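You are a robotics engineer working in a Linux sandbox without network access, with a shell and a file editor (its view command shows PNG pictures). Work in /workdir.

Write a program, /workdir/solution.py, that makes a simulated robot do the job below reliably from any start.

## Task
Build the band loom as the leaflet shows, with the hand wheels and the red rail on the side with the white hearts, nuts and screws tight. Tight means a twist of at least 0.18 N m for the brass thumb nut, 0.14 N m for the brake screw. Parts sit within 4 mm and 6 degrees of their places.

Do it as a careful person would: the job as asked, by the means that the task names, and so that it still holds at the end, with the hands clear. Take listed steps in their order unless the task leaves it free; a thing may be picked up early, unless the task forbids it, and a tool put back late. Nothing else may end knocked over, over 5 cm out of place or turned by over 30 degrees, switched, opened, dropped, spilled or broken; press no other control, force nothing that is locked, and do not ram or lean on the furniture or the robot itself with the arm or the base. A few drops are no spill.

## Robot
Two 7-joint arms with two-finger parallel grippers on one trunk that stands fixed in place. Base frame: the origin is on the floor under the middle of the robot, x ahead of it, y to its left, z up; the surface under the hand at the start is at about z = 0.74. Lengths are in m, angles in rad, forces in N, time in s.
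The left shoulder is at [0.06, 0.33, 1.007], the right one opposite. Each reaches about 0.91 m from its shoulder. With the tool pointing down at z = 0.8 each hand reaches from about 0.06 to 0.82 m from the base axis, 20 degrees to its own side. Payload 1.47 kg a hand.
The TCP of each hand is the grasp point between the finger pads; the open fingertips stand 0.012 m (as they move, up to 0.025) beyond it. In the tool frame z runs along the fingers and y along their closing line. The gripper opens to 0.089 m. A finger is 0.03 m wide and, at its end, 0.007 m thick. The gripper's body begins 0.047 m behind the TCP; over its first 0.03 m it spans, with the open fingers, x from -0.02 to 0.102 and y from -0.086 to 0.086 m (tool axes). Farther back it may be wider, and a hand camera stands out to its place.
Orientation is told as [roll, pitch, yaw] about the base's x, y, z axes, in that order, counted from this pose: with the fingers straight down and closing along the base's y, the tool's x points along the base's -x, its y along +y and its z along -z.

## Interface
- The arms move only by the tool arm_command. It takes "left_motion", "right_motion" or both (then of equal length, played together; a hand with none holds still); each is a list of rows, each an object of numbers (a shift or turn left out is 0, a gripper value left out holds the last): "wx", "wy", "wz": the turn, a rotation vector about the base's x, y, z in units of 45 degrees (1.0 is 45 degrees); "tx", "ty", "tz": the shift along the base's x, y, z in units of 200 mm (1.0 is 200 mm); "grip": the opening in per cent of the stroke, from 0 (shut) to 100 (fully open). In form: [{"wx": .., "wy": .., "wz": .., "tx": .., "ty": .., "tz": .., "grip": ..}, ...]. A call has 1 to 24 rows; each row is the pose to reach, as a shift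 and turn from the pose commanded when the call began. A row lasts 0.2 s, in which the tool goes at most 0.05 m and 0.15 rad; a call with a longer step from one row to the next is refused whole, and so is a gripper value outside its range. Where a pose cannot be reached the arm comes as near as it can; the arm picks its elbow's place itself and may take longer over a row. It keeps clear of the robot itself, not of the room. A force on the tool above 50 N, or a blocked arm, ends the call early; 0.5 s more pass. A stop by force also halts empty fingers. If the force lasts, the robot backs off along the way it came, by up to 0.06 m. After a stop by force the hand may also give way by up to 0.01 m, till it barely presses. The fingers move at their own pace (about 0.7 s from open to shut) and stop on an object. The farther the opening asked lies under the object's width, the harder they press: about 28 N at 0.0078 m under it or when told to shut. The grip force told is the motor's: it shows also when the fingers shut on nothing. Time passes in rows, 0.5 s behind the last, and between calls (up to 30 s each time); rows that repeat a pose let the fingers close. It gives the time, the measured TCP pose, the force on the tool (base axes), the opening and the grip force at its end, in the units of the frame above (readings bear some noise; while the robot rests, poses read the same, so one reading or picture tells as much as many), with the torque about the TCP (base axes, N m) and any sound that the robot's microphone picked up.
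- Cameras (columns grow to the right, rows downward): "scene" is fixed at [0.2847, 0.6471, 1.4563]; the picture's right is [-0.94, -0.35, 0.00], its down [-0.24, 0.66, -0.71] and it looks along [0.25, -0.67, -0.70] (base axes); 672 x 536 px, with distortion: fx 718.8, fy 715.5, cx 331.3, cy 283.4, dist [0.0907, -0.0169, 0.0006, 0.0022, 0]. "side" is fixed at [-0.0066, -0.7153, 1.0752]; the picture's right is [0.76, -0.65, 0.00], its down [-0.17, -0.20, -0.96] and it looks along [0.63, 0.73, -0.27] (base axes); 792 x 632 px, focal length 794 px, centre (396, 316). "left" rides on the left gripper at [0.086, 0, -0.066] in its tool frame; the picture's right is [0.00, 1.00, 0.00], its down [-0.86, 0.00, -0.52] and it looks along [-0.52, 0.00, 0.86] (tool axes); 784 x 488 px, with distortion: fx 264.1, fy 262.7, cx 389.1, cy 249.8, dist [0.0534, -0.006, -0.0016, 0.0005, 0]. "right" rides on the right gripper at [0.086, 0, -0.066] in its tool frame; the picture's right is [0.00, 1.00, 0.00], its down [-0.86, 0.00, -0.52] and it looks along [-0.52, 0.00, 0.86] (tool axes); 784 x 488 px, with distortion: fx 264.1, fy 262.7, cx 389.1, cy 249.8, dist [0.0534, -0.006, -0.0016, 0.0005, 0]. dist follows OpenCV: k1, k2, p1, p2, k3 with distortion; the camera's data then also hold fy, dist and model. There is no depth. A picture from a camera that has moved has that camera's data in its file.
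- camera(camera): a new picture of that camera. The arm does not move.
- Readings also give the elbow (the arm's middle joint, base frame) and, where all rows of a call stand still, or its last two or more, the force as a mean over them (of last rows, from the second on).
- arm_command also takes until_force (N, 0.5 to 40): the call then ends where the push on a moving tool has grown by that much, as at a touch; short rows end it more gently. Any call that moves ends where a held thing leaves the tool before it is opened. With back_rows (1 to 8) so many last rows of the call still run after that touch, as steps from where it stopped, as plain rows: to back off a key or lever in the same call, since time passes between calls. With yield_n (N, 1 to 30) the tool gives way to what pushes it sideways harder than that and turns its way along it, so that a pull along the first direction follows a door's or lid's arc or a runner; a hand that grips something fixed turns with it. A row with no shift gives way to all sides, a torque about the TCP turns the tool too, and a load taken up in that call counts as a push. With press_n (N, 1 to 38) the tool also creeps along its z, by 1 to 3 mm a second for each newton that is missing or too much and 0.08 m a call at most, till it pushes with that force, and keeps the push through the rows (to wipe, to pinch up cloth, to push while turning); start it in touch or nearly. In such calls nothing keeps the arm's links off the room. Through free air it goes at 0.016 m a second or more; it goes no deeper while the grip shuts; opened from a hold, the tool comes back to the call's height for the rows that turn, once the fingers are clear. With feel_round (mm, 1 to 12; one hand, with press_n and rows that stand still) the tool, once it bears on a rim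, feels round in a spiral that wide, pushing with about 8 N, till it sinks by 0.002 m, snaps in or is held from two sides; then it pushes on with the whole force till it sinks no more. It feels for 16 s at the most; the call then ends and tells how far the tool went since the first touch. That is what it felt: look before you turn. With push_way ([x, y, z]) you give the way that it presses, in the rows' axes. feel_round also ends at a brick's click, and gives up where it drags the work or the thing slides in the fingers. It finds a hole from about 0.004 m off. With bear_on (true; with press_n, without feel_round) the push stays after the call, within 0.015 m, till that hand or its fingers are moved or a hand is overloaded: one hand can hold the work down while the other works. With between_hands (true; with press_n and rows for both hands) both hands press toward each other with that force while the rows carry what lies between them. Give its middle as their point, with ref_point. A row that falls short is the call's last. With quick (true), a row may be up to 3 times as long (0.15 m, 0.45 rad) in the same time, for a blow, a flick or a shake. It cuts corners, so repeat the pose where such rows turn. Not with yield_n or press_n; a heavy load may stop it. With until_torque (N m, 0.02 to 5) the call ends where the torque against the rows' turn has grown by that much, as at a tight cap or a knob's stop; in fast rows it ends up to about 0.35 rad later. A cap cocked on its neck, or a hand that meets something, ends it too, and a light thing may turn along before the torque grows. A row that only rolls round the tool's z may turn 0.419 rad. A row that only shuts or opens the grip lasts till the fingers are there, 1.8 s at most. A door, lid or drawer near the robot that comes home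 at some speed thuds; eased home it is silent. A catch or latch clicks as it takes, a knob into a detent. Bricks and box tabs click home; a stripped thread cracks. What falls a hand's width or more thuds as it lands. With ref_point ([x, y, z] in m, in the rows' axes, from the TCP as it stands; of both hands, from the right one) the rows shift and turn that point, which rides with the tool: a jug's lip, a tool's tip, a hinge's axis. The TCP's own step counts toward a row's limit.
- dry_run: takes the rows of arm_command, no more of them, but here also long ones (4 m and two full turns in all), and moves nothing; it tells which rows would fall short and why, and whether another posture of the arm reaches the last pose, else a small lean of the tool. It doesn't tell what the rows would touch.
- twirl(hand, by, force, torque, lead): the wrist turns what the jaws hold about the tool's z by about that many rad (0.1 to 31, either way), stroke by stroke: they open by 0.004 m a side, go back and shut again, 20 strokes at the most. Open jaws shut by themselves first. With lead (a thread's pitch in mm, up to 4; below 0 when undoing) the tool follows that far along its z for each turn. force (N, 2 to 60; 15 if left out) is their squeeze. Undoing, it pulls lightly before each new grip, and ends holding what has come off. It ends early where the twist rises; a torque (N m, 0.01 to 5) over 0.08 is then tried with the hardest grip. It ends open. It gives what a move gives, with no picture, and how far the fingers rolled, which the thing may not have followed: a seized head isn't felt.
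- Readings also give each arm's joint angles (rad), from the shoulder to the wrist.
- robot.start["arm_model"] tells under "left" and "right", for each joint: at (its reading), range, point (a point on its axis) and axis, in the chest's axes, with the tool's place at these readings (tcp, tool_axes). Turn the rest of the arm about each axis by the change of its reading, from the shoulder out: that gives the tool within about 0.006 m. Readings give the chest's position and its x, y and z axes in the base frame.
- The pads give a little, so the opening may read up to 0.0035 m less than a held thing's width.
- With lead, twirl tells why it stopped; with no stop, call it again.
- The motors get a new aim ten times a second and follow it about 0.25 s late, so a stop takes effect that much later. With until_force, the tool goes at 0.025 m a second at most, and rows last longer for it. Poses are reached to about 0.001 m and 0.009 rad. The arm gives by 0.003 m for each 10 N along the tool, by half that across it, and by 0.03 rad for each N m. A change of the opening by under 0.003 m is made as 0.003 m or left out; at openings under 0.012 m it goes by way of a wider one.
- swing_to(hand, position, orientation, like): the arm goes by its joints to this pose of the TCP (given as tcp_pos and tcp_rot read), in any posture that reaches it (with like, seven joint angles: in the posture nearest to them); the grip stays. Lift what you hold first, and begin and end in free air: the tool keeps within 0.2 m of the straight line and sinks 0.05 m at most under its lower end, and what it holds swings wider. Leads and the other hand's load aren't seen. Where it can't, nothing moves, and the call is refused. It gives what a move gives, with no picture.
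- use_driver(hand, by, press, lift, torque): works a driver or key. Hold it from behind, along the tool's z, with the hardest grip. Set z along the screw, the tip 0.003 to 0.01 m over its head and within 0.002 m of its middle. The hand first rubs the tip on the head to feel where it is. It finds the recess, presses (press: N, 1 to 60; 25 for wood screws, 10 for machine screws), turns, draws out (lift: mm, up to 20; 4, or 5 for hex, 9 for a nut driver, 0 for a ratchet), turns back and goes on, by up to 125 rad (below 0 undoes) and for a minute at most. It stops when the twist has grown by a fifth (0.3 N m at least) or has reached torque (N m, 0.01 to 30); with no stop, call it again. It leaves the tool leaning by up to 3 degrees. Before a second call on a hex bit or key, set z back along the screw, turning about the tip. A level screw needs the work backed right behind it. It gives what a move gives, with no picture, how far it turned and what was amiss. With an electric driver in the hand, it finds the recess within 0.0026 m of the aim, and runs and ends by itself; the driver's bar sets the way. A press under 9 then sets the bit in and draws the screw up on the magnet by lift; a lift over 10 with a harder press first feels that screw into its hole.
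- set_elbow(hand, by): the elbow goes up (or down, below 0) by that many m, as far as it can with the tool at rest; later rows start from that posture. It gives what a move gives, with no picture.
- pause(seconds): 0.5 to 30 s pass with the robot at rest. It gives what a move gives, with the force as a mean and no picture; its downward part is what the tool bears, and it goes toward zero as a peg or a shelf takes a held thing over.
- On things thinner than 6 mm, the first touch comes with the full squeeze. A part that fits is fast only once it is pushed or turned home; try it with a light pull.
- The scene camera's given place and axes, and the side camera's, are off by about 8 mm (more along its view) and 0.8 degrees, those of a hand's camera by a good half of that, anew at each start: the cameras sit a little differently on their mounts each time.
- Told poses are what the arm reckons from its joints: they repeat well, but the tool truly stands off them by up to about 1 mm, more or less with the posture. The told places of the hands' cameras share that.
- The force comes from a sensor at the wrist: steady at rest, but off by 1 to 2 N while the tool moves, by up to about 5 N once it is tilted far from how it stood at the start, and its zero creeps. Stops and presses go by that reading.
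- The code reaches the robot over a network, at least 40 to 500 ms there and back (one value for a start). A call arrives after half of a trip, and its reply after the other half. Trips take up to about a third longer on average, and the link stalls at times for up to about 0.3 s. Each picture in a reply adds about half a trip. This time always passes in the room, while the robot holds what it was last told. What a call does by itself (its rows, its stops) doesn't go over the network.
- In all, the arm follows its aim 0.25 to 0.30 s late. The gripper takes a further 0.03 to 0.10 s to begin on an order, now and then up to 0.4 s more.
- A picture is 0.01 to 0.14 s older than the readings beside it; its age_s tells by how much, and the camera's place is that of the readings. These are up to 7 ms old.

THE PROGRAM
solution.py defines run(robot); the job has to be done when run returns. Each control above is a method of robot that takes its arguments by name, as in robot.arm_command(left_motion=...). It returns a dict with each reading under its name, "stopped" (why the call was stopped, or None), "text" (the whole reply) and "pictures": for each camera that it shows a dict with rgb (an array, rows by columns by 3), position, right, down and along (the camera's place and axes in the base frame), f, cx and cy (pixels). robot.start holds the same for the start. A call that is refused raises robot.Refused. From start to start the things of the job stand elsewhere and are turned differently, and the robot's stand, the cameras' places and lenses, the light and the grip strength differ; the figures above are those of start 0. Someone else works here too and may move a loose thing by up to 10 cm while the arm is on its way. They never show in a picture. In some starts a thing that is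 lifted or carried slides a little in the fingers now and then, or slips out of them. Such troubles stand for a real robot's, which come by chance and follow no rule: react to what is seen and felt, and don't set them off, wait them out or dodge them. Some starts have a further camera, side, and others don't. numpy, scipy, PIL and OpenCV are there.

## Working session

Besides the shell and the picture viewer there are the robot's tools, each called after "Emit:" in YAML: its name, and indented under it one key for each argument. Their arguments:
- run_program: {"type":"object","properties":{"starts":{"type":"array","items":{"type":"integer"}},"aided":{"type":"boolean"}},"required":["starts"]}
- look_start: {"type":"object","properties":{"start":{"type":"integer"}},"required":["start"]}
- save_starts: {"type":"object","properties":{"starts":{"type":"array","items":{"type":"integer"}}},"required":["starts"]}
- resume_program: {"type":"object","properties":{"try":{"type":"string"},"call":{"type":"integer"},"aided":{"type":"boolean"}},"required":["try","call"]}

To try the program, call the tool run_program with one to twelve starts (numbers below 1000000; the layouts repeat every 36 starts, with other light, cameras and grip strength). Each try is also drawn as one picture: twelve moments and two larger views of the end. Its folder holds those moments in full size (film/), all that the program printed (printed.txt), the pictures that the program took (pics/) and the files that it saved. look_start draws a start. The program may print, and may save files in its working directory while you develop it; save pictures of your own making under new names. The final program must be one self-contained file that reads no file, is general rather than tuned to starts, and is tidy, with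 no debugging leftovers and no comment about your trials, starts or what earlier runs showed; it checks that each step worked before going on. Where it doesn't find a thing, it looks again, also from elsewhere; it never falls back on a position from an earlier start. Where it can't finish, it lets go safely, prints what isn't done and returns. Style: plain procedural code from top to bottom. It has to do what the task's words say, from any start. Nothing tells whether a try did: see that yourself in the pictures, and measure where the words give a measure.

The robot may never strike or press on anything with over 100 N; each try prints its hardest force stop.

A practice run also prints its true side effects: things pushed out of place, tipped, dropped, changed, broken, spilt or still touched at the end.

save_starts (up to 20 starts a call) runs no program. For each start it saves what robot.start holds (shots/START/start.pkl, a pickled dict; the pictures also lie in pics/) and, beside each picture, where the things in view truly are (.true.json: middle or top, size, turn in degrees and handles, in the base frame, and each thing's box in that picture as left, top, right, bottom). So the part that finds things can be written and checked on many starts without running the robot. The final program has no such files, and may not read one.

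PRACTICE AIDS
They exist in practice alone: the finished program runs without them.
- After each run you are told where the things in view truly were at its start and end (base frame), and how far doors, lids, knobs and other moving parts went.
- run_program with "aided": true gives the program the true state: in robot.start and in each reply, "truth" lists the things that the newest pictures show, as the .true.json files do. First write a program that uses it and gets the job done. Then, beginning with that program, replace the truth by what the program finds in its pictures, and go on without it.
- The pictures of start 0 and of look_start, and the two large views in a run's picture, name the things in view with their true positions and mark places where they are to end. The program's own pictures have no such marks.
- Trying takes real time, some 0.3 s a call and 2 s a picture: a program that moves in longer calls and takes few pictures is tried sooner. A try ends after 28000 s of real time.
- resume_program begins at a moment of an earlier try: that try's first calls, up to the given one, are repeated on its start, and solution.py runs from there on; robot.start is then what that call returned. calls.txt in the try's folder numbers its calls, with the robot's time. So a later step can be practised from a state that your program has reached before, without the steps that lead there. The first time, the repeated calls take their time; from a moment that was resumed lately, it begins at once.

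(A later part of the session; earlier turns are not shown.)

```bash
cd /workdir; cat src/d_see.py src/e_find.py
```

```text
# ---------------------------------------------------------------- pictures

def make_view(picture, hand, tool, levers, gap):
    """A picture freed of its distortion, with its edges and the part of it that the fingers leave free."""
    f, cx, cy = picture["f"], picture["cx"], picture["cy"]
    height, width = picture["rgb"].shape[:2]
    lens, ideal = (np.array([[f, 0, cx], [0, fy, cy], [0, 0, 1]]) for fy in (picture.get("fy", f), f))
    u, v = cv2.initUndistortRectifyMap(lens, np.array(picture.get("dist", np.zeros(5)), float), None, ideal,
                                       (width, height), cv2.CV_32FC1)
    rgb = cv2.GaussianBlur(cv2.remap(picture["rgb"].astype(np.float32), u, v, cv2.INTER_CUBIC), (0, 0), 0.6)
    axes = Rotation.from_matrix(np.array([picture["right"], picture["down"], picture["along"]]).T).as_matrix()
    view = dict(hand=hand, told=tool, levers=levers, on_tool=inverse(tool) @ pose(picture["position"], axes), gap=gap, f=f,
                centre=np.array([cx, cy]), rgb=np.clip(rgb + 0.5, 0, 255).astype(np.uint8),
                framed=(u > 3) & (u < width - 4) & (v > 3) & (v < height - 4))
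    place_view(view)
    fingers = np.zeros((height, width), np.uint8)
    for box in finger_model(gap)["boxes"]:
        corners = project(view, apply(view["tool"], list(itertools.product(*box.T))))[0]
        cv2.fillConvexPoly(fingers, cv2.convexHull(corners.astype(np.int32)), 1)
    view["free"] = view["framed"] & (cv2.dilate(fingers, np.ones((9, 9))) == 0)
    dx, dy = (cv2.Sobel(rgb, cv2.CV_32F, *order) for order in ((1, 0), (0, 1)))
    heading = np.arctan2((2 * dx * dy).sum(2), (dx * dx - dy * dy).sum(2)) / 2 + np.pi / 2
    edges = cv2.Canny(dx.astype(np.int16), dy.astype(np.int16), 22, 40, L2gradient=True) > 0
    view["edges"] = np.where(edges & view["free"], (heading * 16 / np.pi).astype(int) % 16, -9).astype(np.int8)
    return view


def take_view(hand):
    picture = command("camera", camera=hand)["pictures"][hand]
    return make_view(picture, hand, *joint_state(hand), finger_gap(hand))


def place_view(view):
    """Sets where the tool and its camera truly stood, by the calibration."""
    view["tool"] = nudged(view["told"], view["levers"] @ S["zero"][view["hand"]])
    view["camera"] = view["tool"] @ view["on_tool"] @ S["mount"][view["hand"]]


def project(view, points):
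    """Pixels of points, and the points in the camera's frame."""
    local = apply(inverse(view["camera"]), points)
    return local[..., :2] / np.maximum(local[..., 2:], 1e-3) * view["f"] + view["centre"], local


def at_pixels(image, uv):
    """The picture's values at pixels; those outside it read as its border."""
    height, width = image.shape[:2]
    return image[np.clip(uv[..., 1] + 0.5, 0, height - 1).astype(int), np.clip(uv[..., 0] + 0.5, 0, width - 1).astype(int)]


def has_colour(rgb, colour):
    """Which pixels of a picture have the colour."""
    hue, saturation, brightness = cv2.split(cv2.cvtColor(rgb * np.float32(1 / 255), cv2.COLOR_RGB2HSV))
    return np.any([((hue - h0) % 360 <= h1 - h0) & (saturation >= s0) & (saturation <= s1) & (brightness >= b0)
                   & (brightness <= b1) for h0, h1, s0, s1, b0, b1 in COLOURS[colour]], 0)


def edge_distances(view, coloured):
    """For 8 headings, each pixel's distance in quarter pixels to an edge that runs that way beside the colour."""
    edges = np.where(cv2.dilate(coloured, np.ones((5, 5))) > 0, view["edges"], -9)
    away = (((edges < 0) | ((edges - 2 * k + 1) & 15 > 3)).astype(np.uint8) for k in range(8))
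    return np.array([cv2.convertScaleAbs(np.minimum(cv2.distanceTransform(a, cv2.DIST_L2, 3), 63), alpha=4) for a in away])


def outline_match(model, poses, view, slack, edges=None):
    """For many poses: the share of the outline that is in the picture, and the share that lies near edges."""
    T = (inverse(view["camera"]) @ poses).astype(np.float32)
    if edges is None:
        way = -unit(np.einsum("nij,ni->nj", T[:, :3, :3], T[:, :3, 3]))
        row = np.minimum(np.arccos(np.clip(way[:, 2], -1, 1)) * 12 / np.pi, 11).astype(int)
        column = (np.arctan2(way[:, 1], way[:, 0]) * 12 / np.pi + 12).astype(int) % 24
        edges = outline_table(model)[row * 24 + column]
    turned = edges.reshape(*edges.shape[:-2], -1, 3).astype(np.float32) @ np.swapaxes(T[:, :3, :3], 1, 2)
    points, tangents = turned[:, 0::2] + T[:, None, :3, 3], turned[:, 1::2]
    depth = np.maximum(points[..., 2], 1e-3)
    x, y = points[..., 0] / depth, points[..., 1] / depth
    heading = np.arctan2(tangents[..., 1] - y * tangents[..., 2], tangents[..., 0] - x * tangents[..., 2])
    height, width = view["free"].shape
    u = np.clip(x * view["f"] + np.float32(view["centre"][0] + 0.5), 0, width - 1).astype(np.int32)
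    v = np.clip(y * view["f"] + np.float32(view["centre"][1] + 0.5), 0, height - 1).astype(np.int32)
    shown = view["free"][v, u]
    away = view["distances"][(heading * (8 / np.pi) + 8).astype(np.int32) % 8, v, u]
    near = 1 - away / np.minimum(6 + 4 * slack * view["f"] / depth, 250)
    return shown.mean(1), (shown * np.maximum(near, 0)).mean(1)


def unhidden(view, points, others):
    """Which points none of the other things hides."""
    eye, seen = view["camera"][:3, 3], np.ones(len(points), bool)
    sight = unit(points - eye)
    for other in others:
        model, back = S["models"][other["kind"]], inverse(other["pose"])
        close = np.flatnonzero(length(np.cross(sight, other["pose"][:3, 3] - eye)) < model["radius"])
        if len(close) and other["kind"] != "mat":
            seen[close] &= ~blocked(model, apply(back, points[close]), apply(back, eye), -0.4 * MM)
    return seen


def shown_edges(model, T, view, others):
    """The model's edge points that a view shows, in the model's frame."""
    eye = view["camera"][:3, 3]
    edges = visible_edges(model, apply(inverse(T), eye))
    points, back = apply(T, edges[:, :3]), inverse(view["tool"])
    keep = at_pixels(view["framed"], project(view, points)[0])
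    keep &= ~blocked(finger_model(view["gap"]), apply(back, points), apply(back, eye), 1 * MM)
    return edges[keep][unhidden(view, points[keep], others)]


def edge_misses(edges, T, view, radius):
    """How far across, in pixels, the nearest picture edge is from each model edge point, and how that changes."""
    points = apply(T, edges[:, :3])
    uv, local = project(view, points)
    along = unit(project(view, points + 0.2 * MM * edges[:, 3:] @ T[:3, :3].T)[0] - uv)
    across = along[:, ::-1] * [-1, 1]
    offsets = np.arange(-np.ceil(radius) - 1, np.ceil(radius) + 1.1, 0.5)
    grid = (uv[:, None, None] + across[:, None, None] * offsets[:, None]
            + along[:, None, None] * np.array([-1, 1])[:, None, None]).astype(np.float32).reshape(len(uv), -1, 2)
    strips = cv2.remap(view["rgb"], grid, None, cv2.INTER_CUBIC).astype(np.float32).reshape(len(uv), 2, -1, 3)
    profile = strips.mean(1)
    slope = length(profile[:, 2:] - profile[:, :-2])
    before, peak, after = slope[:, :-2], slope[:, 1:-1], slope[:, 2:]
    straight = length(strips[:, 0, 2:-2] - strips[:, 1, 2:-2]) < peak + 3
    offsets = offsets[2:-2] + 0.25 * (before - after) / np.minimum(before - 2 * peak + after, -1e-6)
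    merit = np.where((peak >= before) & (peak > after) & (peak > 4) & straight & (np.abs(offsets) < radius),
                     peak / (peak + 8) * np.exp(-(offsets / radius) ** 2), 0)
    best = np.arange(len(uv)), merit.argmax(1)
    pull = np.c_[across, -(across * local[:, :2]).sum(1) / local[:, 2]] * view["f"] / local[:, 2:]
    miss = np.where(merit[best] > 0, offsets[best], 0)
    weight = np.where(merit[best] > 0, peak[best] / (peak[best] + 8) / (1 + (3 * miss / radius) ** 2), 0)
    outward = pull @ view["camera"][:3, :3].T
    return dict(miss=miss, weight=weight, by_thing=np.c_[outward, np.cross(points - T[:3, 3], outward)],
                by_camera=-np.c_[pull, np.cross(local, pull)])


def fit_pose(kind, T, views, others=(), radii=(4, 3, 2, 1.5, 1.5), spread=(0.02, 0.02, 0.02, 0.5, 0.5, 0.5), axes=np.eye(3)):
    """Moves a model onto the edges in the views; spread tells how far it may shift and turn along the axes."""
    model, start = S["models"][kind], T
    both = np.kron(np.eye(2), axes)
    prior = both @ np.diag(1 / np.square(spread)) @ both.T
    for k, radius in enumerate(radii):
        if k % 2 == 0:
            shown = [(view, shown_edges(model, T, view, others)) for view in views]
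        H, g = prior.copy(), prior @ step_between(T, start)
        for view, edges in shown:
            if len(edges) > 5:
                e = edge_misses(edges, T, view, radius)
                H += e["by_thing"].T * e["weight"] @ e["by_thing"]
                g += e["by_thing"].T * e["weight"] @ e["miss"]
        T = nudged(T, np.linalg.solve(H, g))
    return T


def colour_share(model, T, view, others):
    """How well the thing's colour shows where it should, from 0 to 1."""
    shares = [1]
    for patch in model["patches"]:
        points = apply(T, patch)
        uv = project(view, points)[0]
        coloured = has_colour(at_pixels(view["rgb"], uv)[None], model["colour"])[0]
        coloured = coloured[unhidden(view, points, others) & at_pixels(view["free"], uv)]
        shares.append((coloured.sum() + 1) / (0.7 * len(coloured) + 1))
    return min(shares)


def agreement(kind, T, views, others=(), radius=2.5):
    """How well the views bear out a thing at a pose, from 0 to 1, and how many whole views of it they hold."""
    model, total, count = S["models"][kind], 0, 0
    for view in views:
        edges = shown_edges(model, T, view, others)
        if len(edges) > 5:
            e = edge_misses(edges, T, view, radius)
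            share = len(edges) / len(visible_edges(model, apply(inverse(T), view["camera"][:3, 3])))
            on_edges = np.mean((e["weight"] > 0) * np.exp(-(e["miss"] / (0.48 * radius)) ** 2))
            total, count = total + share * on_edges * colour_share(model, T, view, others), count + share
    return total / max(count, 1e-9), count


# ---------------------------------------------------------------- finding things

def covers(kind, points, margin):
    """Which points lie over the mat or the base, grown by the margin."""
    over = np.zeros(len(points), bool)
    for thing in every(kind):
        reach = S["models"][kind]["boxes"][0, 1, :2] + margin
        over |= (np.abs(apply(inverse(thing["pose"]), points)[:, :2]) < reach).all(1)
    return over


def grounds(middle, reach, step, margin):
    """Grid points round a place, on each surface that may bear a thing there."""
    x, y = np.meshgrid(*(np.arange(-r, r + step, step) for r in np.broadcast_to(reach, 2)))
    points = np.c_[x.ravel() + middle[0], y.ravel() + middle[1], np.zeros(x.size)]
    if not every("mat"):
        return points + MAT_Z * Z
    off_base = ~covers("base", points, -margin)
    return np.vstack([points[off_base & ~covers("mat", points, -margin)] + TABLE_Z * Z,
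                      points[off_base & covers("mat", points, margin)] + MAT_Z * Z,
                      points[covers("base", points, margin)] + BASE_Z * Z])


def ground_under(point):
    return BASE_Z if covers("base", point[None], 0)[0] else MAT_Z if covers("mat", point[None], 0)[0] else TABLE_Z


def orientations(model, step, leaning):
    """The orientations in which a thing may lie, or else lean."""
    ups = model["rests"]
    if leaning:
        slopes = [a for a in np.arange(0, 360, 22.5) if a % 90 or model["round"]]
        ups = [turn(axis, a) @ up for axis, up in ((Y, Z), (X, Z))[:2 - model["round"]] for a in slopes]
    headings = turn(Z, np.arange(0, 360, 180 / np.ceil(min(model["size"] / step * 1.2, 45))))
    R = np.concatenate([headings @ turn_onto(up, Z) for up in ups])
    return R[distinct(model, R, 3 if len(headings) > 40 else 7)]


def search_step(model):
    return np.clip(model["size"] / 14, 2.5 * MM, 8 * MM)


def prepared(view, colour, others):
    """A view with its distances to the edges of a colour, and the depth at which known things block it."""
    depth = np.where(view["free"], np.float32(9), np.float32(0))
    for thing in others:
        if thing["kind"] not in ("mat", "base", "leaflet"):
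            for box in S["models"][thing["kind"]]["hulls"]:
                uv, local = project(view, apply(thing["pose"], list(itertools.product(*box.T))))
                if local[:, 2].min() > 0.02:
                    covered = cv2.fillConvexPoly(np.zeros(depth.shape, np.uint8), cv2.convexHull(uv.astype(np.int32)), 1)
                    np.minimum(depth, local[:, 2].max(), out=depth, where=covered > 0)
    coloured = has_colour(view["rgb"], colour).astype(np.uint8)
    distances = edge_distances(view, coloured)
    return dict(view, distances=distances, depth=depth.astype(np.float16),
                nearest=np.where(cv2.dilate(coloured, np.ones((7, 7))), distances.min(0), np.uint8(255)))


def in_sight(view, points):
    """Which points a prepared view shows, their pixels and their depths."""
    uv, local = project(view, points)
    return (at_pixels(view["depth"], uv) > local[..., 2]) & (local[..., 2] > 0.03), uv, local[..., 2]


def match(model, poses, views, slack, least=-1):
    """How well the outline at each pose lies on edges in the views; poses that fall under the least are given up."""
    tally, alive = np.zeros((len(poses), 2)), np.ones(len(poses), bool)
    for view in views:
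        shown = np.flatnonzero(alive)
        shown = shown[in_sight(view, poses[shown, :3, 3])[0] | (model["size"] > 0.1)]
        for first in range(0, len(shown), 4000):
            some = shown[first:first + 4000]
            tally[some] += np.transpose(outline_match(model, poses[some], view, slack))
        alive &= tally[:, 1] > least * tally[:, 0] - 0.2
    return alive * tally[:, 1] / (tally[:, 0] + 0.6)


def guesses(model, views, middle, reach, thorough):
    """Poses on a grid round a place at which the model may be, the likeliest first."""
    step = search_step(model)
    thickness = np.sort(model["high"] - model["low"])[1]
    ground = grounds(middle, reach, step, min(model["size"] / 3, 0.03))
    choices = [(ground, orientations(model, step, False))]
    if thorough:
        choices.append((ground, orientations(model, step, True)))
    elif model["size"] < 0.05:
        brink = covers("mat", ground, 0.02) & ~covers("mat", ground, -0.01)
        choices.append((ground[brink], orientations(model, step, True)))
    poses, scores = np.zeros((0, 4, 4)), np.zeros(0)
    for points, R in choices:
        heights = np.round(lowest(model, R), 3)
        for height in np.unique(heights):
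            seeds, votes = points + height * Z, np.zeros((2, len(points)))
            for view in views:
                shown, uv, depth = in_sight(view, seeds)
                near = at_pixels(view["nearest"], uv)
                votes += [shown, shown & (near < 255) & (near * depth / view["f"] / 4 < thickness / 2 + step)]
            seeds = seeds[(votes[1] >= min(len(views), 2)) & (votes[1] >= 0.5 * votes[0])]
            for some in np.array_split(seeds, len(seeds) * np.sum(heights == height) // 40000 + 1):
                fresh = pose(some[:, None], R[heights == height]).reshape(-1, 4, 4)
                poses, scores = np.concatenate([poses, fresh]), np.r_[scores, match(model, fresh, views, step, 0.35)]
                best = np.argsort(-scores)[:min(np.count_nonzero(scores), 20000)]
                poses, scores = poses[best], scores[best]
    return poses


def polished(model, poses, views):
    """The best matching pose round each of these rough ones, and its match."""
    random = np.random.default_rng(0)
    for reach in search_step(model) * np.array([0.9, 0.45, 0.25]):
        steps = random.uniform(-reach, reach, (90, 4)) * (np.arange(90) > 0)[:, None]
        tries = pose(poses[:, None, :3, 3] + steps[:, :3] * [1, 1, 0.3],
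                     turn(Z, np.degrees(steps[:, 3] / model["radius"])) @ poses[:, None, :3, :3])
        scores = match(model, tries.reshape(-1, 4, 4), views, reach / 2).reshape(len(poses), -1)
        poses = tries[np.arange(len(poses)), scores.argmax(1)]
    return poses, scores.max(1)


def laid_flat(model, T):
    """The pose in which the thing rests on the surface under it, if it nearly does."""
    ups = (model["flips"] @ model["rests"].T).transpose(0, 2, 1).reshape(-1, 3)
    up = T[2, :3]
    if model["round"]:
        ups = np.c_[np.outer(length(ups[:, :2]), unit(up[:2])), ups[:, 2]]
    rest = ups[np.argmax(ups @ up)]
    if rest @ up < 0.96:
        return None
    R = turn_onto(T[:3, :3] @ rest, Z) @ T[:3, :3]
    return pose([*T[:2, 3], ground_under(T[:3, 3]) + lowest(model, R)], R)


def settle(kind, T, views, others):
    """Fits a thing as it lies flat and as it leans; gives the merit and the pose of the more credible fit."""
    model, fits = S["models"][kind], []
    free = fit_pose(kind, T, views, others, (3, 3, 2, 1.5))
    flat = laid_flat(model, T)
    flat = laid_flat(model, free) if flat is None else pose(T[:3, 3], flat[:3, :3])
    if flat is not None:
        flat = fit_pose(kind, flat, views, others, (3, 2, 1.5, 1.5), (0.02, 0.02, 3e-4, 1e-4, 1e-4, 0.5))
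        fits.append((merit(kind, flat, views, others) - hovering(model, flat), flat))
    fits.append((merit(kind, free, views, others) - hovering(model, free) - 0.05, free))
    return max(fits, key=lambda fit: fit[0])


def hovering(model, T):
    """What speaks against a pose that touches no surface or sinks into one."""
    below = [level for level in (TABLE_Z, MAT_Z, BASE_Z) if level <= ground_under(T[:3, 3]) + 0.009]
    height = T[2, 3] - lowest(model, T[:3, :3]) - np.array(below)
    return np.clip(20 * (np.maximum(height - 2 * MM, -height - 1 * MM)), 0, 0.12).min()


def look_alikes(model, T):
    """Other poses in which the thing would fill much the same room: turned over or round, or slid along."""
    extent, middle = model["high"] - model["low"], (model["high"] + model["low"]) / 2
    if model["size"] < 0.06:
        bulk, R = model["body"].mean(0), orientations(model, 0.003, False)
        poses = pose(apply(T, bulk) - R @ bulk, R)
        poses[:, 2, 3] = ground_under(T[:3, 3]) + lowest(model, R)
        return np.concatenate([poses, [T @ pose(2 * bulk[2] * Z, turn(X, 180))]])
    R = Rotation.create_group("O").as_matrix()
    R = np.concatenate([[np.eye(3)], R[np.abs(np.abs(R) @ extent - extent).max(1) < 5 * MM]])
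    poses = [T @ pose(middle - r @ middle, r) for r in R[distinct(model, R, 10)]]
    poses = np.array([other for other in poses if (laid_flat(model, other) is None) == (laid_flat(model, T) is None)])
    slides = np.arange(-48, 49, 4) * MM if model["size"] > 0.1 else [0]
    return shifted(poses[:, None], np.outer(slides, T[:3, np.argmax(extent)])).reshape(-1, 4, 4)


def overlaps(kind, T, others):
    body = apply(T, S["models"][kind]["body"])
    return any(inside(S["models"][t["kind"]], apply(inverse(t["pose"]), body)).mean() > 0.25
               for t in others if t["kind"] != "mat")


def nearest_views(views, point, count):
    """The prepared views that show a point from nearest by."""
    showing = [view for view in views if in_sight(view, point)[0]]
    return sorted(showing, key=lambda view: length(project(view, point)[1]))[:count]


def free_seats(kind, middle, reach):
    """For each empty seat of this kind near a place, poses from down in it to up on its rim."""
    return [shifted(spot_pose(seat), np.outer(np.arange(-THREAD * bool(seat["torque"]), min(seat["depth"], 0.025), 0.003), Z))
            for seat in S["seats"] if seat["kind"] == kind and seat["on"]["pose"] is not None and not occupant(seat)
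            and (np.abs(spot_pose(seat)[:2, 3] - middle[:2]) < np.add(reach, 0.01)).all()]


def candidates(kind, views, middle, reach, thorough, count):
    """The best fitting thing of this kind at each of the likeliest places."""
    model, others, places, found = S["models"][kind], known(), [], []
    views = [prepared(view, model["colour"], others) for view in views]
    poses = guesses(model, views, middle, reach, thorough)
    for T in free_seats(kind, middle, reach):
        near = nearest_views(views, T[0, :3, 3], 6)
        if near:
            places.append((*polished(model, T, near), near))
    while len(poses) and len(places) < 3 * count + 2:
        here = length(poses[:, :3, 3] - poses[0, :3, 3]) < min(0.4 * model["size"], 0.03)
        tries, poses = poses[here][:300], poses[~here]
        near = nearest_views(views, tries[0, :3, 3], 6)
        if near and not overlaps(kind, tries[0], others):
            places.append((*polished(model, tries[distinct(model, tries[:, :3, :3], 25)[:6]], near), near))
    for tries, scores, near in sorted(places, key=lambda place: -place[1].max()):
        tries = tries[np.argsort(-scores)[:3]]
        if len(found) == count or overlaps(kind, tries[0], [c for c in found if c["merit"] > SURE]):
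            continue
        fits = [settle(kind, T, near, others) for T in tries]
        score, T = max(fits, key=lambda fit: fit[0])
        if score > 0.3:
            tries = look_alikes(model, T)
            tries = polished(model, tries, near)[0] if len(tries) < 25 else tries
            tries = sorted(tries, key=lambda T: -merit(kind, T, near[:3], others, 4))[:3]
            score, T = max(fits + [settle(kind, T, near, others) for T in tries], key=lambda fit: fit[0])
        found.append(dict(kind=kind, pose=T, merit=score, views=[dict(view, distances=None, depth=None, nearest=None) for view in near[:4]]))
    return found


def merit(kind, T, views, others, radius=2.5):
    score, count = agreement(kind, T, views, others, radius)
    return score * count / (count + 0.25)


def known(without=()):
    return [t for t in S["things"] if t["pose"] is not None and not any(t is w for w in without)]


def find(things, views, middle, reach, least=SURE, thorough=False):
    """Gives the things that have no pose the best fitting ones near a place; tells the doubtful fits left over."""
    kinds = [thing["kind"] for thing in lost(things)]
    found = [c for kind in sorted(set(kinds)) for c in candidates(kind, views, middle, reach, thorough, len(kinds) + 2)]
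    found.sort(key=lambda c: -c["merit"])
    for c in found:
        waiting = [thing for thing in lost(things) if thing["kind"] == c["kind"]]
        if waiting and c["merit"] > least and not overlaps(c["kind"], c["pose"], known()):
            waiting[0].update(c)
    return [c for c in found if c["merit"] > 0.25 and not overlaps(c["kind"], c["pose"], known())]


def lost(things):
    return [thing for thing in things if thing["pose"] is None]


def look(hand, target, count, distance=0.26):
    """Takes pictures of a place from sides that differ as much as the arm allows."""
    ray = CAMERA_AXES @ unit(np.array([0, -0.3, 1]))
    downward = turn(Y, np.degrees(np.arcsin(-ray[0]))) @ TOOL_AT_ZERO
    leans = [np.eye(3)] + [turn(turn(Z, a) @ X, b) for a in range(0, 360, 30) for b in (18, 33, 48)]
    R = (np.array(leans)[:, None] @ turn(Z, np.arange(0, 360, 30)) @ downward).reshape(-1, 3, 3)
    R = R[R[:, 2, 2] < -0.7]
    tools, rays = pose(target - R @ (CAMERA_AT + distance * ray), R), R @ ray
    joints, usable = in_reach(hand, tools)
    around = obstacles()
    usable &= (hand_room(tools, FULL_GAP, around) > 0.015) & (gaps(forearm_boxes(hand, joints), around) > 0.015)
    for other in known():
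        if length(other["pose"][:3, 3] - target) > 0.03 and other["kind"] not in ("mat", "base"):
            back = inverse(other["pose"])
            usable &= ~blocked(S["models"][other["kind"]], apply(back, target - distance * rays), apply(back, target), 0)
    views, fresh = [], np.full(len(R), 2.0)
    while len(views) < count and usable.any():
        effort = np.abs(joints - natural_joints(hand)).max(1)
        k = np.argmax(np.where(usable, fresh - 0.2 * effort - 2 * np.abs(rays[:, 2] + 0.92) - R[:, 2, 2], -9))
        usable[k] = False
        try:
            travel(hand, tools[k], None if S["held"][hand] else FULL_GAP)
        except Blocked:
            continue
        views.append(take_view(hand))
        apart = np.arccos(np.clip((np.einsum("nij,ij->n", R, R[k]) - 1) / 2, -1, 1))
        fresh = np.minimum(fresh, np.minimum(length(rays - rays[k]) / 0.6, 1) + np.minimum(apart / 1.4, 1))
    return views


def calibrate(views, radii):
    """Finds how the cameras sit on their mounts and how far the joints read off, together with the base's pose."""
    base = every("base")[0]
    prior = np.diag(1 / np.square([1, 1, 1e-6, 1e-6, 1e-6, 1] + 2 * ([0.0015] * 6 + [0.0003] * 7)))
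    for radius in radii:
        offsets = [np.r_[step_between(S["mount"][hand], np.eye(4)), -S["zero"][hand]] for hand in HANDS]
        H, g = prior.copy(), prior @ np.concatenate([np.zeros(6), *offsets])
        for view in views:
            edges = shown_edges(S["models"]["base"], base["pose"], view, known([base]))
            edges = edges[np.abs(edges[:, 2]) < 1e-4]
            if len(edges) > 30:
                e = edge_misses(edges, base["pose"], view, radius)
                shift, spin = view["levers"][:3].T, view["levers"][3:].T
                by_joints = -e["by_thing"] @ np.c_[shift + np.cross(spin, base["pose"][:3, 3] - view["tool"][:3, 3]), spin].T
                J = np.hstack([e["by_thing"]] + [np.c_[e["by_camera"], by_joints] * (view["hand"] == hand) for hand in HANDS])
                H, g = H + J.T * e["weight"] @ J, g + J.T * e["weight"] @ e["miss"]
        steps = np.linalg.solve(H, g)
        base["pose"] = nudged(base["pose"], steps[:6])
        for hand, step in zip(HANDS, steps[6:].reshape(2, 13)):
            S["mount"][hand] = S["mount"][hand] @ nudged(np.eye(4), step[:6])
            S["zero"][hand] = S["zero"][hand] + step[6:]
        for view in views:
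            place_view(view)
```

```bash
cd /workdir; cat src/f_survey.py src/g_plan.py
```

```text
# ---------------------------------------------------------------- the first look round

def set_up(robot):
    start = robot.start
    S.update(robot=robot, reading=start, arms=start["arm_model"], chest=np.array(start["chest position"]), things=[],
             seats=[], failed=[], held=dict.fromkeys(HANDS), mount=dict.fromkeys(HANDS, np.eye(4)), zero=dict.fromkeys(HANDS, np.zeros(7)),
             models={kind: make_model(shape) for kind, shape in SHAPES.items()})
    for hand in HANDS:
        move(hand, shifted(tool_pose(hand), Z * (1.1 - tool_pose(hand)[2, 3])), gap=FULL_GAP)
    for hand in HANDS:
        swing(hand, park_pose(hand))


def add(*kinds):
    things = [dict(kind=kind, pose=None) for kind in kinds]
    S["things"] += things
    return things


def levelled(T, height):
    return pose([*T[:2, 3], height], turn(Z, np.degrees(np.arctan2(T[1, 0], T[0, 0]))))


def on_base(x, y, z=0):
    """A point given in mm from the middle of the base's top, with the hearts toward -x."""
    return apply(every("base")[0]["pose"], np.array([x, y, z]) * MM)


def find_base():
    """Finds the base and the leaflet from high above, and turns the base's frame by the hearts."""
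    base, leaflet = add("base", "leaflet")
    views = []
    for hand, y in (("left", 0.05), ("left", 0.2), ("right", -0.15)):
        views += look(hand, np.array([0.58, y, MAT_Z]), 3, 0.43)
        find([base], views[::-1], (0.55, 0), (0.35, 0.4), 0.15)
        find([leaflet], views, (0.8, 0), 0.3, 0.15)
        if not lost(S["things"]):
            break
    else:
        raise Trouble("the base or the leaflet was not found")
    base["pose"] = levelled(base["pose"], BASE_Z)
    whiteness = [sum(at_pixels(view["rgb"], project(view, on_base(x, y))[0]).min().item()
                     for y in (-55, 55) for view in base["views"]) for x in (-69, 69)]
    if whiteness[1] > whiteness[0]:
        base["pose"] = base["pose"] @ pose(R=turn(Z, 180))
    return views


def find_mat(views):
    """The mat is the green patch round the base."""
    x, y = np.meshgrid(np.arange(-500, 500, 4), np.arange(-700, 700, 4))
    points = apply(every("base")[0]["pose"], np.stack([x, y, np.full(x.shape, -24)], 2) * MM)
    votes = np.zeros(x.shape)
    for view in views:
        uv = project(view, points)[0]
        votes += at_pixels(view["free"], uv) * (has_colour(at_pixels(view["rgb"], uv), "green") - 0.4)
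    green = cv2.morphologyEx((votes > 0.5).astype(np.uint8), cv2.MORPH_OPEN, np.ones((3, 3)))
    patch = max(cv2.findContours(green, cv2.RETR_EXTERNAL, cv2.CHAIN_APPROX_NONE)[0], key=cv2.contourArea)
    corners = cv2.boxPoints(cv2.minAreaRect(points[patch[:, 0, 1], patch[:, 0, 0], :2].astype(np.float32)))
    short = min(corners[1] - corners[0], corners[2] - corners[1], key=length)
    guess = pose([*corners.mean(0), MAT_Z], turn(Z, np.degrees(np.arctan2(short[1], short[0]))))
    fitted = fit_pose("mat", guess, views, known(), (8, 6, 4, 3, 2), (0.02, 0.02, 1e-5, 1e-5, 1e-5, 0.1))
    add("mat")[0]["pose"] = fitted


def look_round():
    """Takes pictures of the whole work place with both hands, and calibrates their cameras on the base."""
    views = find_base()
    base, leaflet = S["things"]
    middle = on_base(0, 0)
    for hand, places in (("left", [(-0.12, 0.33), (0.1, 0.36), (0.2, 0.15)]), ("right", [(-0.1, -0.33), (0.1, -0.3)])):
        views += look(hand, middle, 4)
        for x, y in places:
            views += look(hand, middle + [x, y, 0], 2)
    calibrate(views, (14, 12, 10, 8, 6, 5, 4, 4, 3, 3, 2, 2, 1.5))
    for hand in HANDS:
        if agreement("base", base["pose"], [view for view in views if view["hand"] == hand])[0] < 0.5:
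            raise Trouble(f"the {hand} camera could not be calibrated")
    leaflet["pose"] = fit_pose("leaflet", leaflet["pose"], views, known([leaflet]), (8, 6, 4, 3))
    return views


def look_closer(point, count, distance):
    """Pictures of a place by the hand that is nearer to it, or else by the other."""
    for hand in sorted(HANDS, key=lambda hand: (not S["held"][hand], length(shoulder(hand) - point))):
        views = look(hand, point, count, distance)
        if views:
            return views
    return []


def seek(things, views, middle, reach):
    """Finds things in the views, looking closer where a fit is doubtful; tells whether all are found."""
    for thorough in (False, True):
        doubtful = find(things, views, middle, reach, thorough=thorough)
        for c in doubtful[:len(lost(things)) + 2]:
            same = [thing for thing in lost(things) if thing["kind"] == c["kind"]]
            if same and not overlaps(c["kind"], c["pose"], known()):
                close = look_closer(c["pose"][:3, 3], 3, 0.15 + S["models"][c["kind"]]["size"] / 2)
                views += close
                find(lost(things), close + c["views"][:max(2 - len(close), 0)], c["pose"][:3, 3], 0.03, LIKELY, True)
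        if not lost(things):
            return True
    return False


def seek_everywhere(things, views, first=0):
    """Searches the whole work place, with more pictures from elsewhere for as long as something is missing."""
    for places in ([], [(x, y) for y in (380, 130, -130, -380) for x in (-140, 170)],
                   [(x, y) for y in (-460, -230, 0, 230, 460) for x in (-180, 40, 260)])[first:]:
        views += [view for x, y in places for view in look_closer(on_base(x, y, -24), 1, 0.24)]
        if seek(things, views[-22:], on_base(60, 0), (0.33, 0.58) if places else (0.31, 0.47)):
            return
    raise Trouble(f"the {lost(things)[0]['kind']} was not found")


def find_holder(thing):
    """A holder is under the thing that it holds."""
    kind = HOLDERS[thing["kind"]]
    along = thing["pose"][:3, 2 if S["models"][thing["kind"]]["round"] else 0]
    guess = pose(thing["pose"][:3, 3], turn(Z, np.degrees(np.arctan2(along[1], along[0]))))
    guess = levelled(guess, ground_under(guess[:3, 3]) - S["models"][kind]["low"][2])
    guess = fit_pose(kind, guess, thing["views"], known(), (3, 2), (0.001, 0.001, 1e-5, 1e-5, 1e-5, 0.01))
    add(kind)[0]["pose"] = guess


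def find_parts(views):
    find_mat(views)
    held = add(*HOLDERS)
    seek_everywhere(held, views)
    for thing in held:
        find_holder(thing)
    for kinds in (["screw block"], ["red rail", "blue rail"], ["notched post"] * 4 + ["grooved post"] * 2,
                  ["washer"] * 2, ["nut"] * 2, ["screw"] * 2):
        seek_everywhere(add(*kinds), views)
    for thing in S["things"]:
        thing.pop("views", None)


# ---------------------------------------------------------------- planning grips

def grips_of(kind):
    """Tool poses in a thing's frame, the widths there, and costs that are low for a broad hold near the middle."""
    model = S["models"][kind]
    if "grips" not in model:
        across, back = (a.ravel() * MM for a in np.meshgrid(np.arange(-14.5, 15), np.arange(0.5, 25)))
        found = []
        for axis, width, points, insets in GRIPS[kind]:
            width, reach, rows = width * MM, tip_reach(width * MM), []
            pads = [np.c_[across, np.full(across.shape, side * (width / 2 - 0.5 * MM)), reach - back] for side in (-1, 1)]
            by_faces = model["round"] and axis[2] == 1
            R = turn_onto(Y, axis) @ turn(Y, [0] if by_faces else np.arange(0, 360, 15))[:, None] @ turn(Z, [0, 180])
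            R = R.reshape(-1, 3, 3)
            asides = (0, -0.01, 0.01, -0.02, 0.02)[:5 if by_faces else 3 if model["size"] < 0.06 else 1]
            for point, inset, aside in itertools.product(np.array(points) * MM, np.array(insets) * MM, asides):
                tools = pose(point - R @ [aside, 0, reach - inset], R)
                room = gaps(placed_boxes(hand_model(width + PLAY), tools), placed_boxes(model, np.eye(4))).min(1)
                rows += [(T, min(inside(model, apply(T, pad)).sum() for pad in pads), length(point), aside)
                         for T in tools[room > (2 if model["round"] else 4) * MM]]
            broadest = min(max(row[1] for row in rows), 250)
            found += [(T, width, 0.25 * broadest / min(area, broadest) + 5 * offset + 50 * abs(aside), aside == 0)
                      for T, area, offset, aside in rows if area > 0.15 * broadest]
        model["grips"] = dict(zip(("tools", "widths", "costs", "centred"), map(np.array, zip(*found))))
    return model["grips"]


def variants(model, T):
    """The poses in which a thing looks just as it does at this one."""
    if not model["round"]:
        return T @ pose(R=model["flips"])
    level = unit(np.cross(Z, T[:3, 2])) if abs(T[2, 2]) < 0.9999 else Y
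    R = np.stack([np.cross(level, T[:3, 2]), level, T[:3, 2]], 1)
    return pose(T[:3, 3], (R @ model["flips"][:, None] @ turn(Z, np.arange(0, 360, 15))).reshape(-1, 3, 3))


def aligned(model, T, goal):
    """The pose that is as good as the goal and needs the least turn from T."""
    options = goal[:3, :3] @ model["flips"]
    if model["round"]:
        options = [turn_onto(T[:3, 2], R[:, 2]) @ T[:3, :3] for R in options]
    return pose(goal[:3, 3], max(options, key=lambda R: np.trace(R.T @ T[:3, :3])))


def backed(T, distance):
    return shifted(T, -distance * T[..., :3, 2])


def efforts(tools, gap, rise, around):
    """For both hands, what it costs to work at each tool pose: coming along the fingers and going straight up."""
    costs = np.full((2, len(tools)), np.inf)
    ok = np.flatnonzero((tools[:, 2, 2] < -0.38) & (np.abs(tools[:, 2, 1]) < 0.72))
    room = np.full(len(tools), 0.008)
    for back, up in ((0, 0), (APPROACH / 2, 0), (APPROACH, 0), (0, rise / 2), (0, rise)):
        if len(ok):
            room[ok] = np.minimum(room[ok], hand_room(shifted(backed(tools[ok], back), up * Z), gap, around, 0.011))
            ok = ok[room[ok] > 0.6 * MM]
    for k, hand in enumerate(HANDS):
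        near = ok[length(tools[ok, :3, 3] - 0.25 * tools[ok, :3, 2] - shoulder(hand)) < 0.8]
        if len(near):
            poses = np.concatenate([tools[near], backed(tools[near], APPROACH), shifted(tools[near], rise * Z)])
            joints, reached = in_reach(hand, poses)
            reached &= gaps(forearm_boxes(hand, joints), around) > 0.01
            joints, reached = joints.reshape(3, -1, 7), reached.reshape(3, -1).all(0)
            strain = 0.02 * joints[0, :, 6] ** 2 + 0.1 * joints[0, :, 4] ** 2 + 2 * np.maximum(0.9 - joints[..., 3].min(0), 0)
            slant = 2.5 * (1 + tools[near, 2, 2]) + 1.5 * np.abs(tools[near, 2, 1])
            costs[k, near] = np.where(reached, strain + slant + 120 * (0.008 - room[near]), np.inf)
        for T in (T for failed, T in S["failed"] if failed == hand):
            costs[k] += 1.5 * (length(tools[:, :3, 3] - T[:3, 3]) < 0.02) * (
                np.einsum("nij,ij->n", tools[:, :3, :3], T[:3, :3]) > 2.8)
    return costs


def holds(kind, spot, around, grips, wanted, play, leans=(0,)):
    """For both hands and each wanted grip: the least cost and the tool pose of holding a thing at a spot.

    A thing may lean about its x in the closing fingers, at a cost.
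    """
    poses = np.array([variants(S["models"][kind], spot_pose(spot) @ pose(R=turn(X, lean))) for lean in leans])
    tools = poses.reshape(-1, 1, 4, 4) @ grips["tools"]
    costs = np.full((2,) + tools.shape[:2], np.inf)
    for width in np.unique(grips["widths"][wanted]):
        some = wanted & (grips["widths"] == width)
        costs[:, :, some] = efforts(tools[:, some].reshape(-1, 4, 4), width + play, spot["depth"] + HOVER,
                                    around).reshape(2, len(tools), -1)
    costs += np.repeat(np.abs(leans) / 12, poses.shape[1])[:, None]
    return costs.min(1), tools[costs.argmin(1), np.arange(len(wanted))]


def make_spot(on, at, depth=0, **details):
    """A place for a part, given in the frame of the thing it is on; depth is how far the part goes down into it."""
    return dict(on=on, at=at, depth=depth, **details)


def spot_pose(spot):
    return spot["on"]["pose"] @ spot["at"]


def depth_of(thing):
    """How far a thing has to rise to be free of what it may be in or on."""
    near = [seat["depth"] for seat in S["seats"]
            if seat["kind"] == thing["kind"] and length(spot_pose(seat)[:2, 3] - thing["pose"][:2, 3]) < 0.01]
    return max(near + [0.018])


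def stopovers(thing, around):
    """Free places where a thing can be put down to be gripped anew or by the other hand."""
    model, mat = S["models"][thing["kind"]], every("mat")[0]
    x, y = np.meshgrid(np.arange(-0.15, 0.151, 0.015), np.arange(-0.39, 0.391, 0.015))
    points = np.c_[x.ravel(), y.ravel(), np.zeros(x.size)]
    frames = mat["pose"] @ pose(points + 0.03 * Z)
    room = gaps((frames, np.tile([1e-3, 1e-3, 0.03], (len(points), 1))), around, 0.08)
    reach = np.max([length(frames[:, :2, 3] - shoulder(hand)[:2]) for hand in HANDS], 0)
    worth, spots = np.minimum(room, 0.065) - 0.15 * np.abs(reach - 0.58), []
    for _ in range(3):
        point = points[np.argmax(np.where(room > min(model["radius"], 0.025) + 0.008, worth, -9))]
        worth = worth - 0.05 * (length(points - point) < 0.12)
        for up in model["rests"]:
            R = turn(Z, np.arange(0, 360, 45)) @ turn_onto(up, Z)
            spots += [make_spot(mat, pose(point + lowest(model, r) * Z, r)) for r in R[distinct(model, R, 10)]]
    return [spot for spot in spots if gaps(placed_boxes(model, spot_pose(spot)), around).min() > 0.01
            and covers("mat", apply(spot_pose(spot), model["body"]), -0.01).all()]


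def route(thing, goal, hops, play):
    """The cheapest way of a thing to its goal in so many moves at the most: its cost and its first move."""
    kind, around, grips = thing["kind"], obstacles([thing]), grips_of(thing["kind"])
    wanted = grips["centred"] | (play < PLAY)
    spots = [goal, make_spot(thing, np.eye(4), depth_of(thing))]
    options = [holds(kind, goal, around, grips, wanted, play),
               holds(kind, spots[1], around, grips, wanted, play, (0, -10, 10, -18, 18) if "rail" in kind else (0,))]
    wanted = (grips["centred"] & (hops > 2)) | np.isfinite(options[0][0]).any(0) | np.isfinite(options[1][0]).any(0)
    if hops > 1 and np.isfinite(options[1][0]).any():
        spots += stopovers(thing, around)
        options += [holds(kind, spot, around, grips, wanted, play) for spot in spots[2:]]
    costs = np.array([option[0] + grips["costs"] / 2 for option in options])
    moves = np.array([(costs + leaving).min((1, 2)) for leaving in costs]) + 1.2
    moves[:, 1] = np.inf
    remaining = np.r_[0, np.full(len(spots) - 1, np.inf)]
    for _ in range(hops - 1):
        remaining = np.minimum(remaining, (moves + remaining).min(1))
    stop = np.argmin(moves[1] + remaining)
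    k, g = np.unravel_index(np.argmin(costs[1] + costs[stop]), costs.shape[1:])
    return dict(cost=moves[1, stop] + remaining[stop], thing=thing, spot=spots[stop], hand=HANDS[k], play=play,
                grip=grips["tools"][g], width=grips["widths"][g], take=options[1][1][k, g], put=options[stop][1][k, g])


def plan(things, goal):
    """The next move for one of the things, the one that gets to the goal most easily if any gets there at once."""
    best = min((route(thing, goal, 1, PLAY) for thing in things), key=lambda way: way["cost"])
    for thing, (hops, play, good) in itertools.product(things, ((2, PLAY, 3.3), (3, PLAY / 2, 9))):
        if best["cost"] > (good if thing is things[0] else 99):
            best = min(best, route(thing, goal, hops, play), key=lambda way: way["cost"])
    if best["cost"] > 99:
        raise Blocked(f"no way to grip the {things[0]['kind']} was found")
    return best
```

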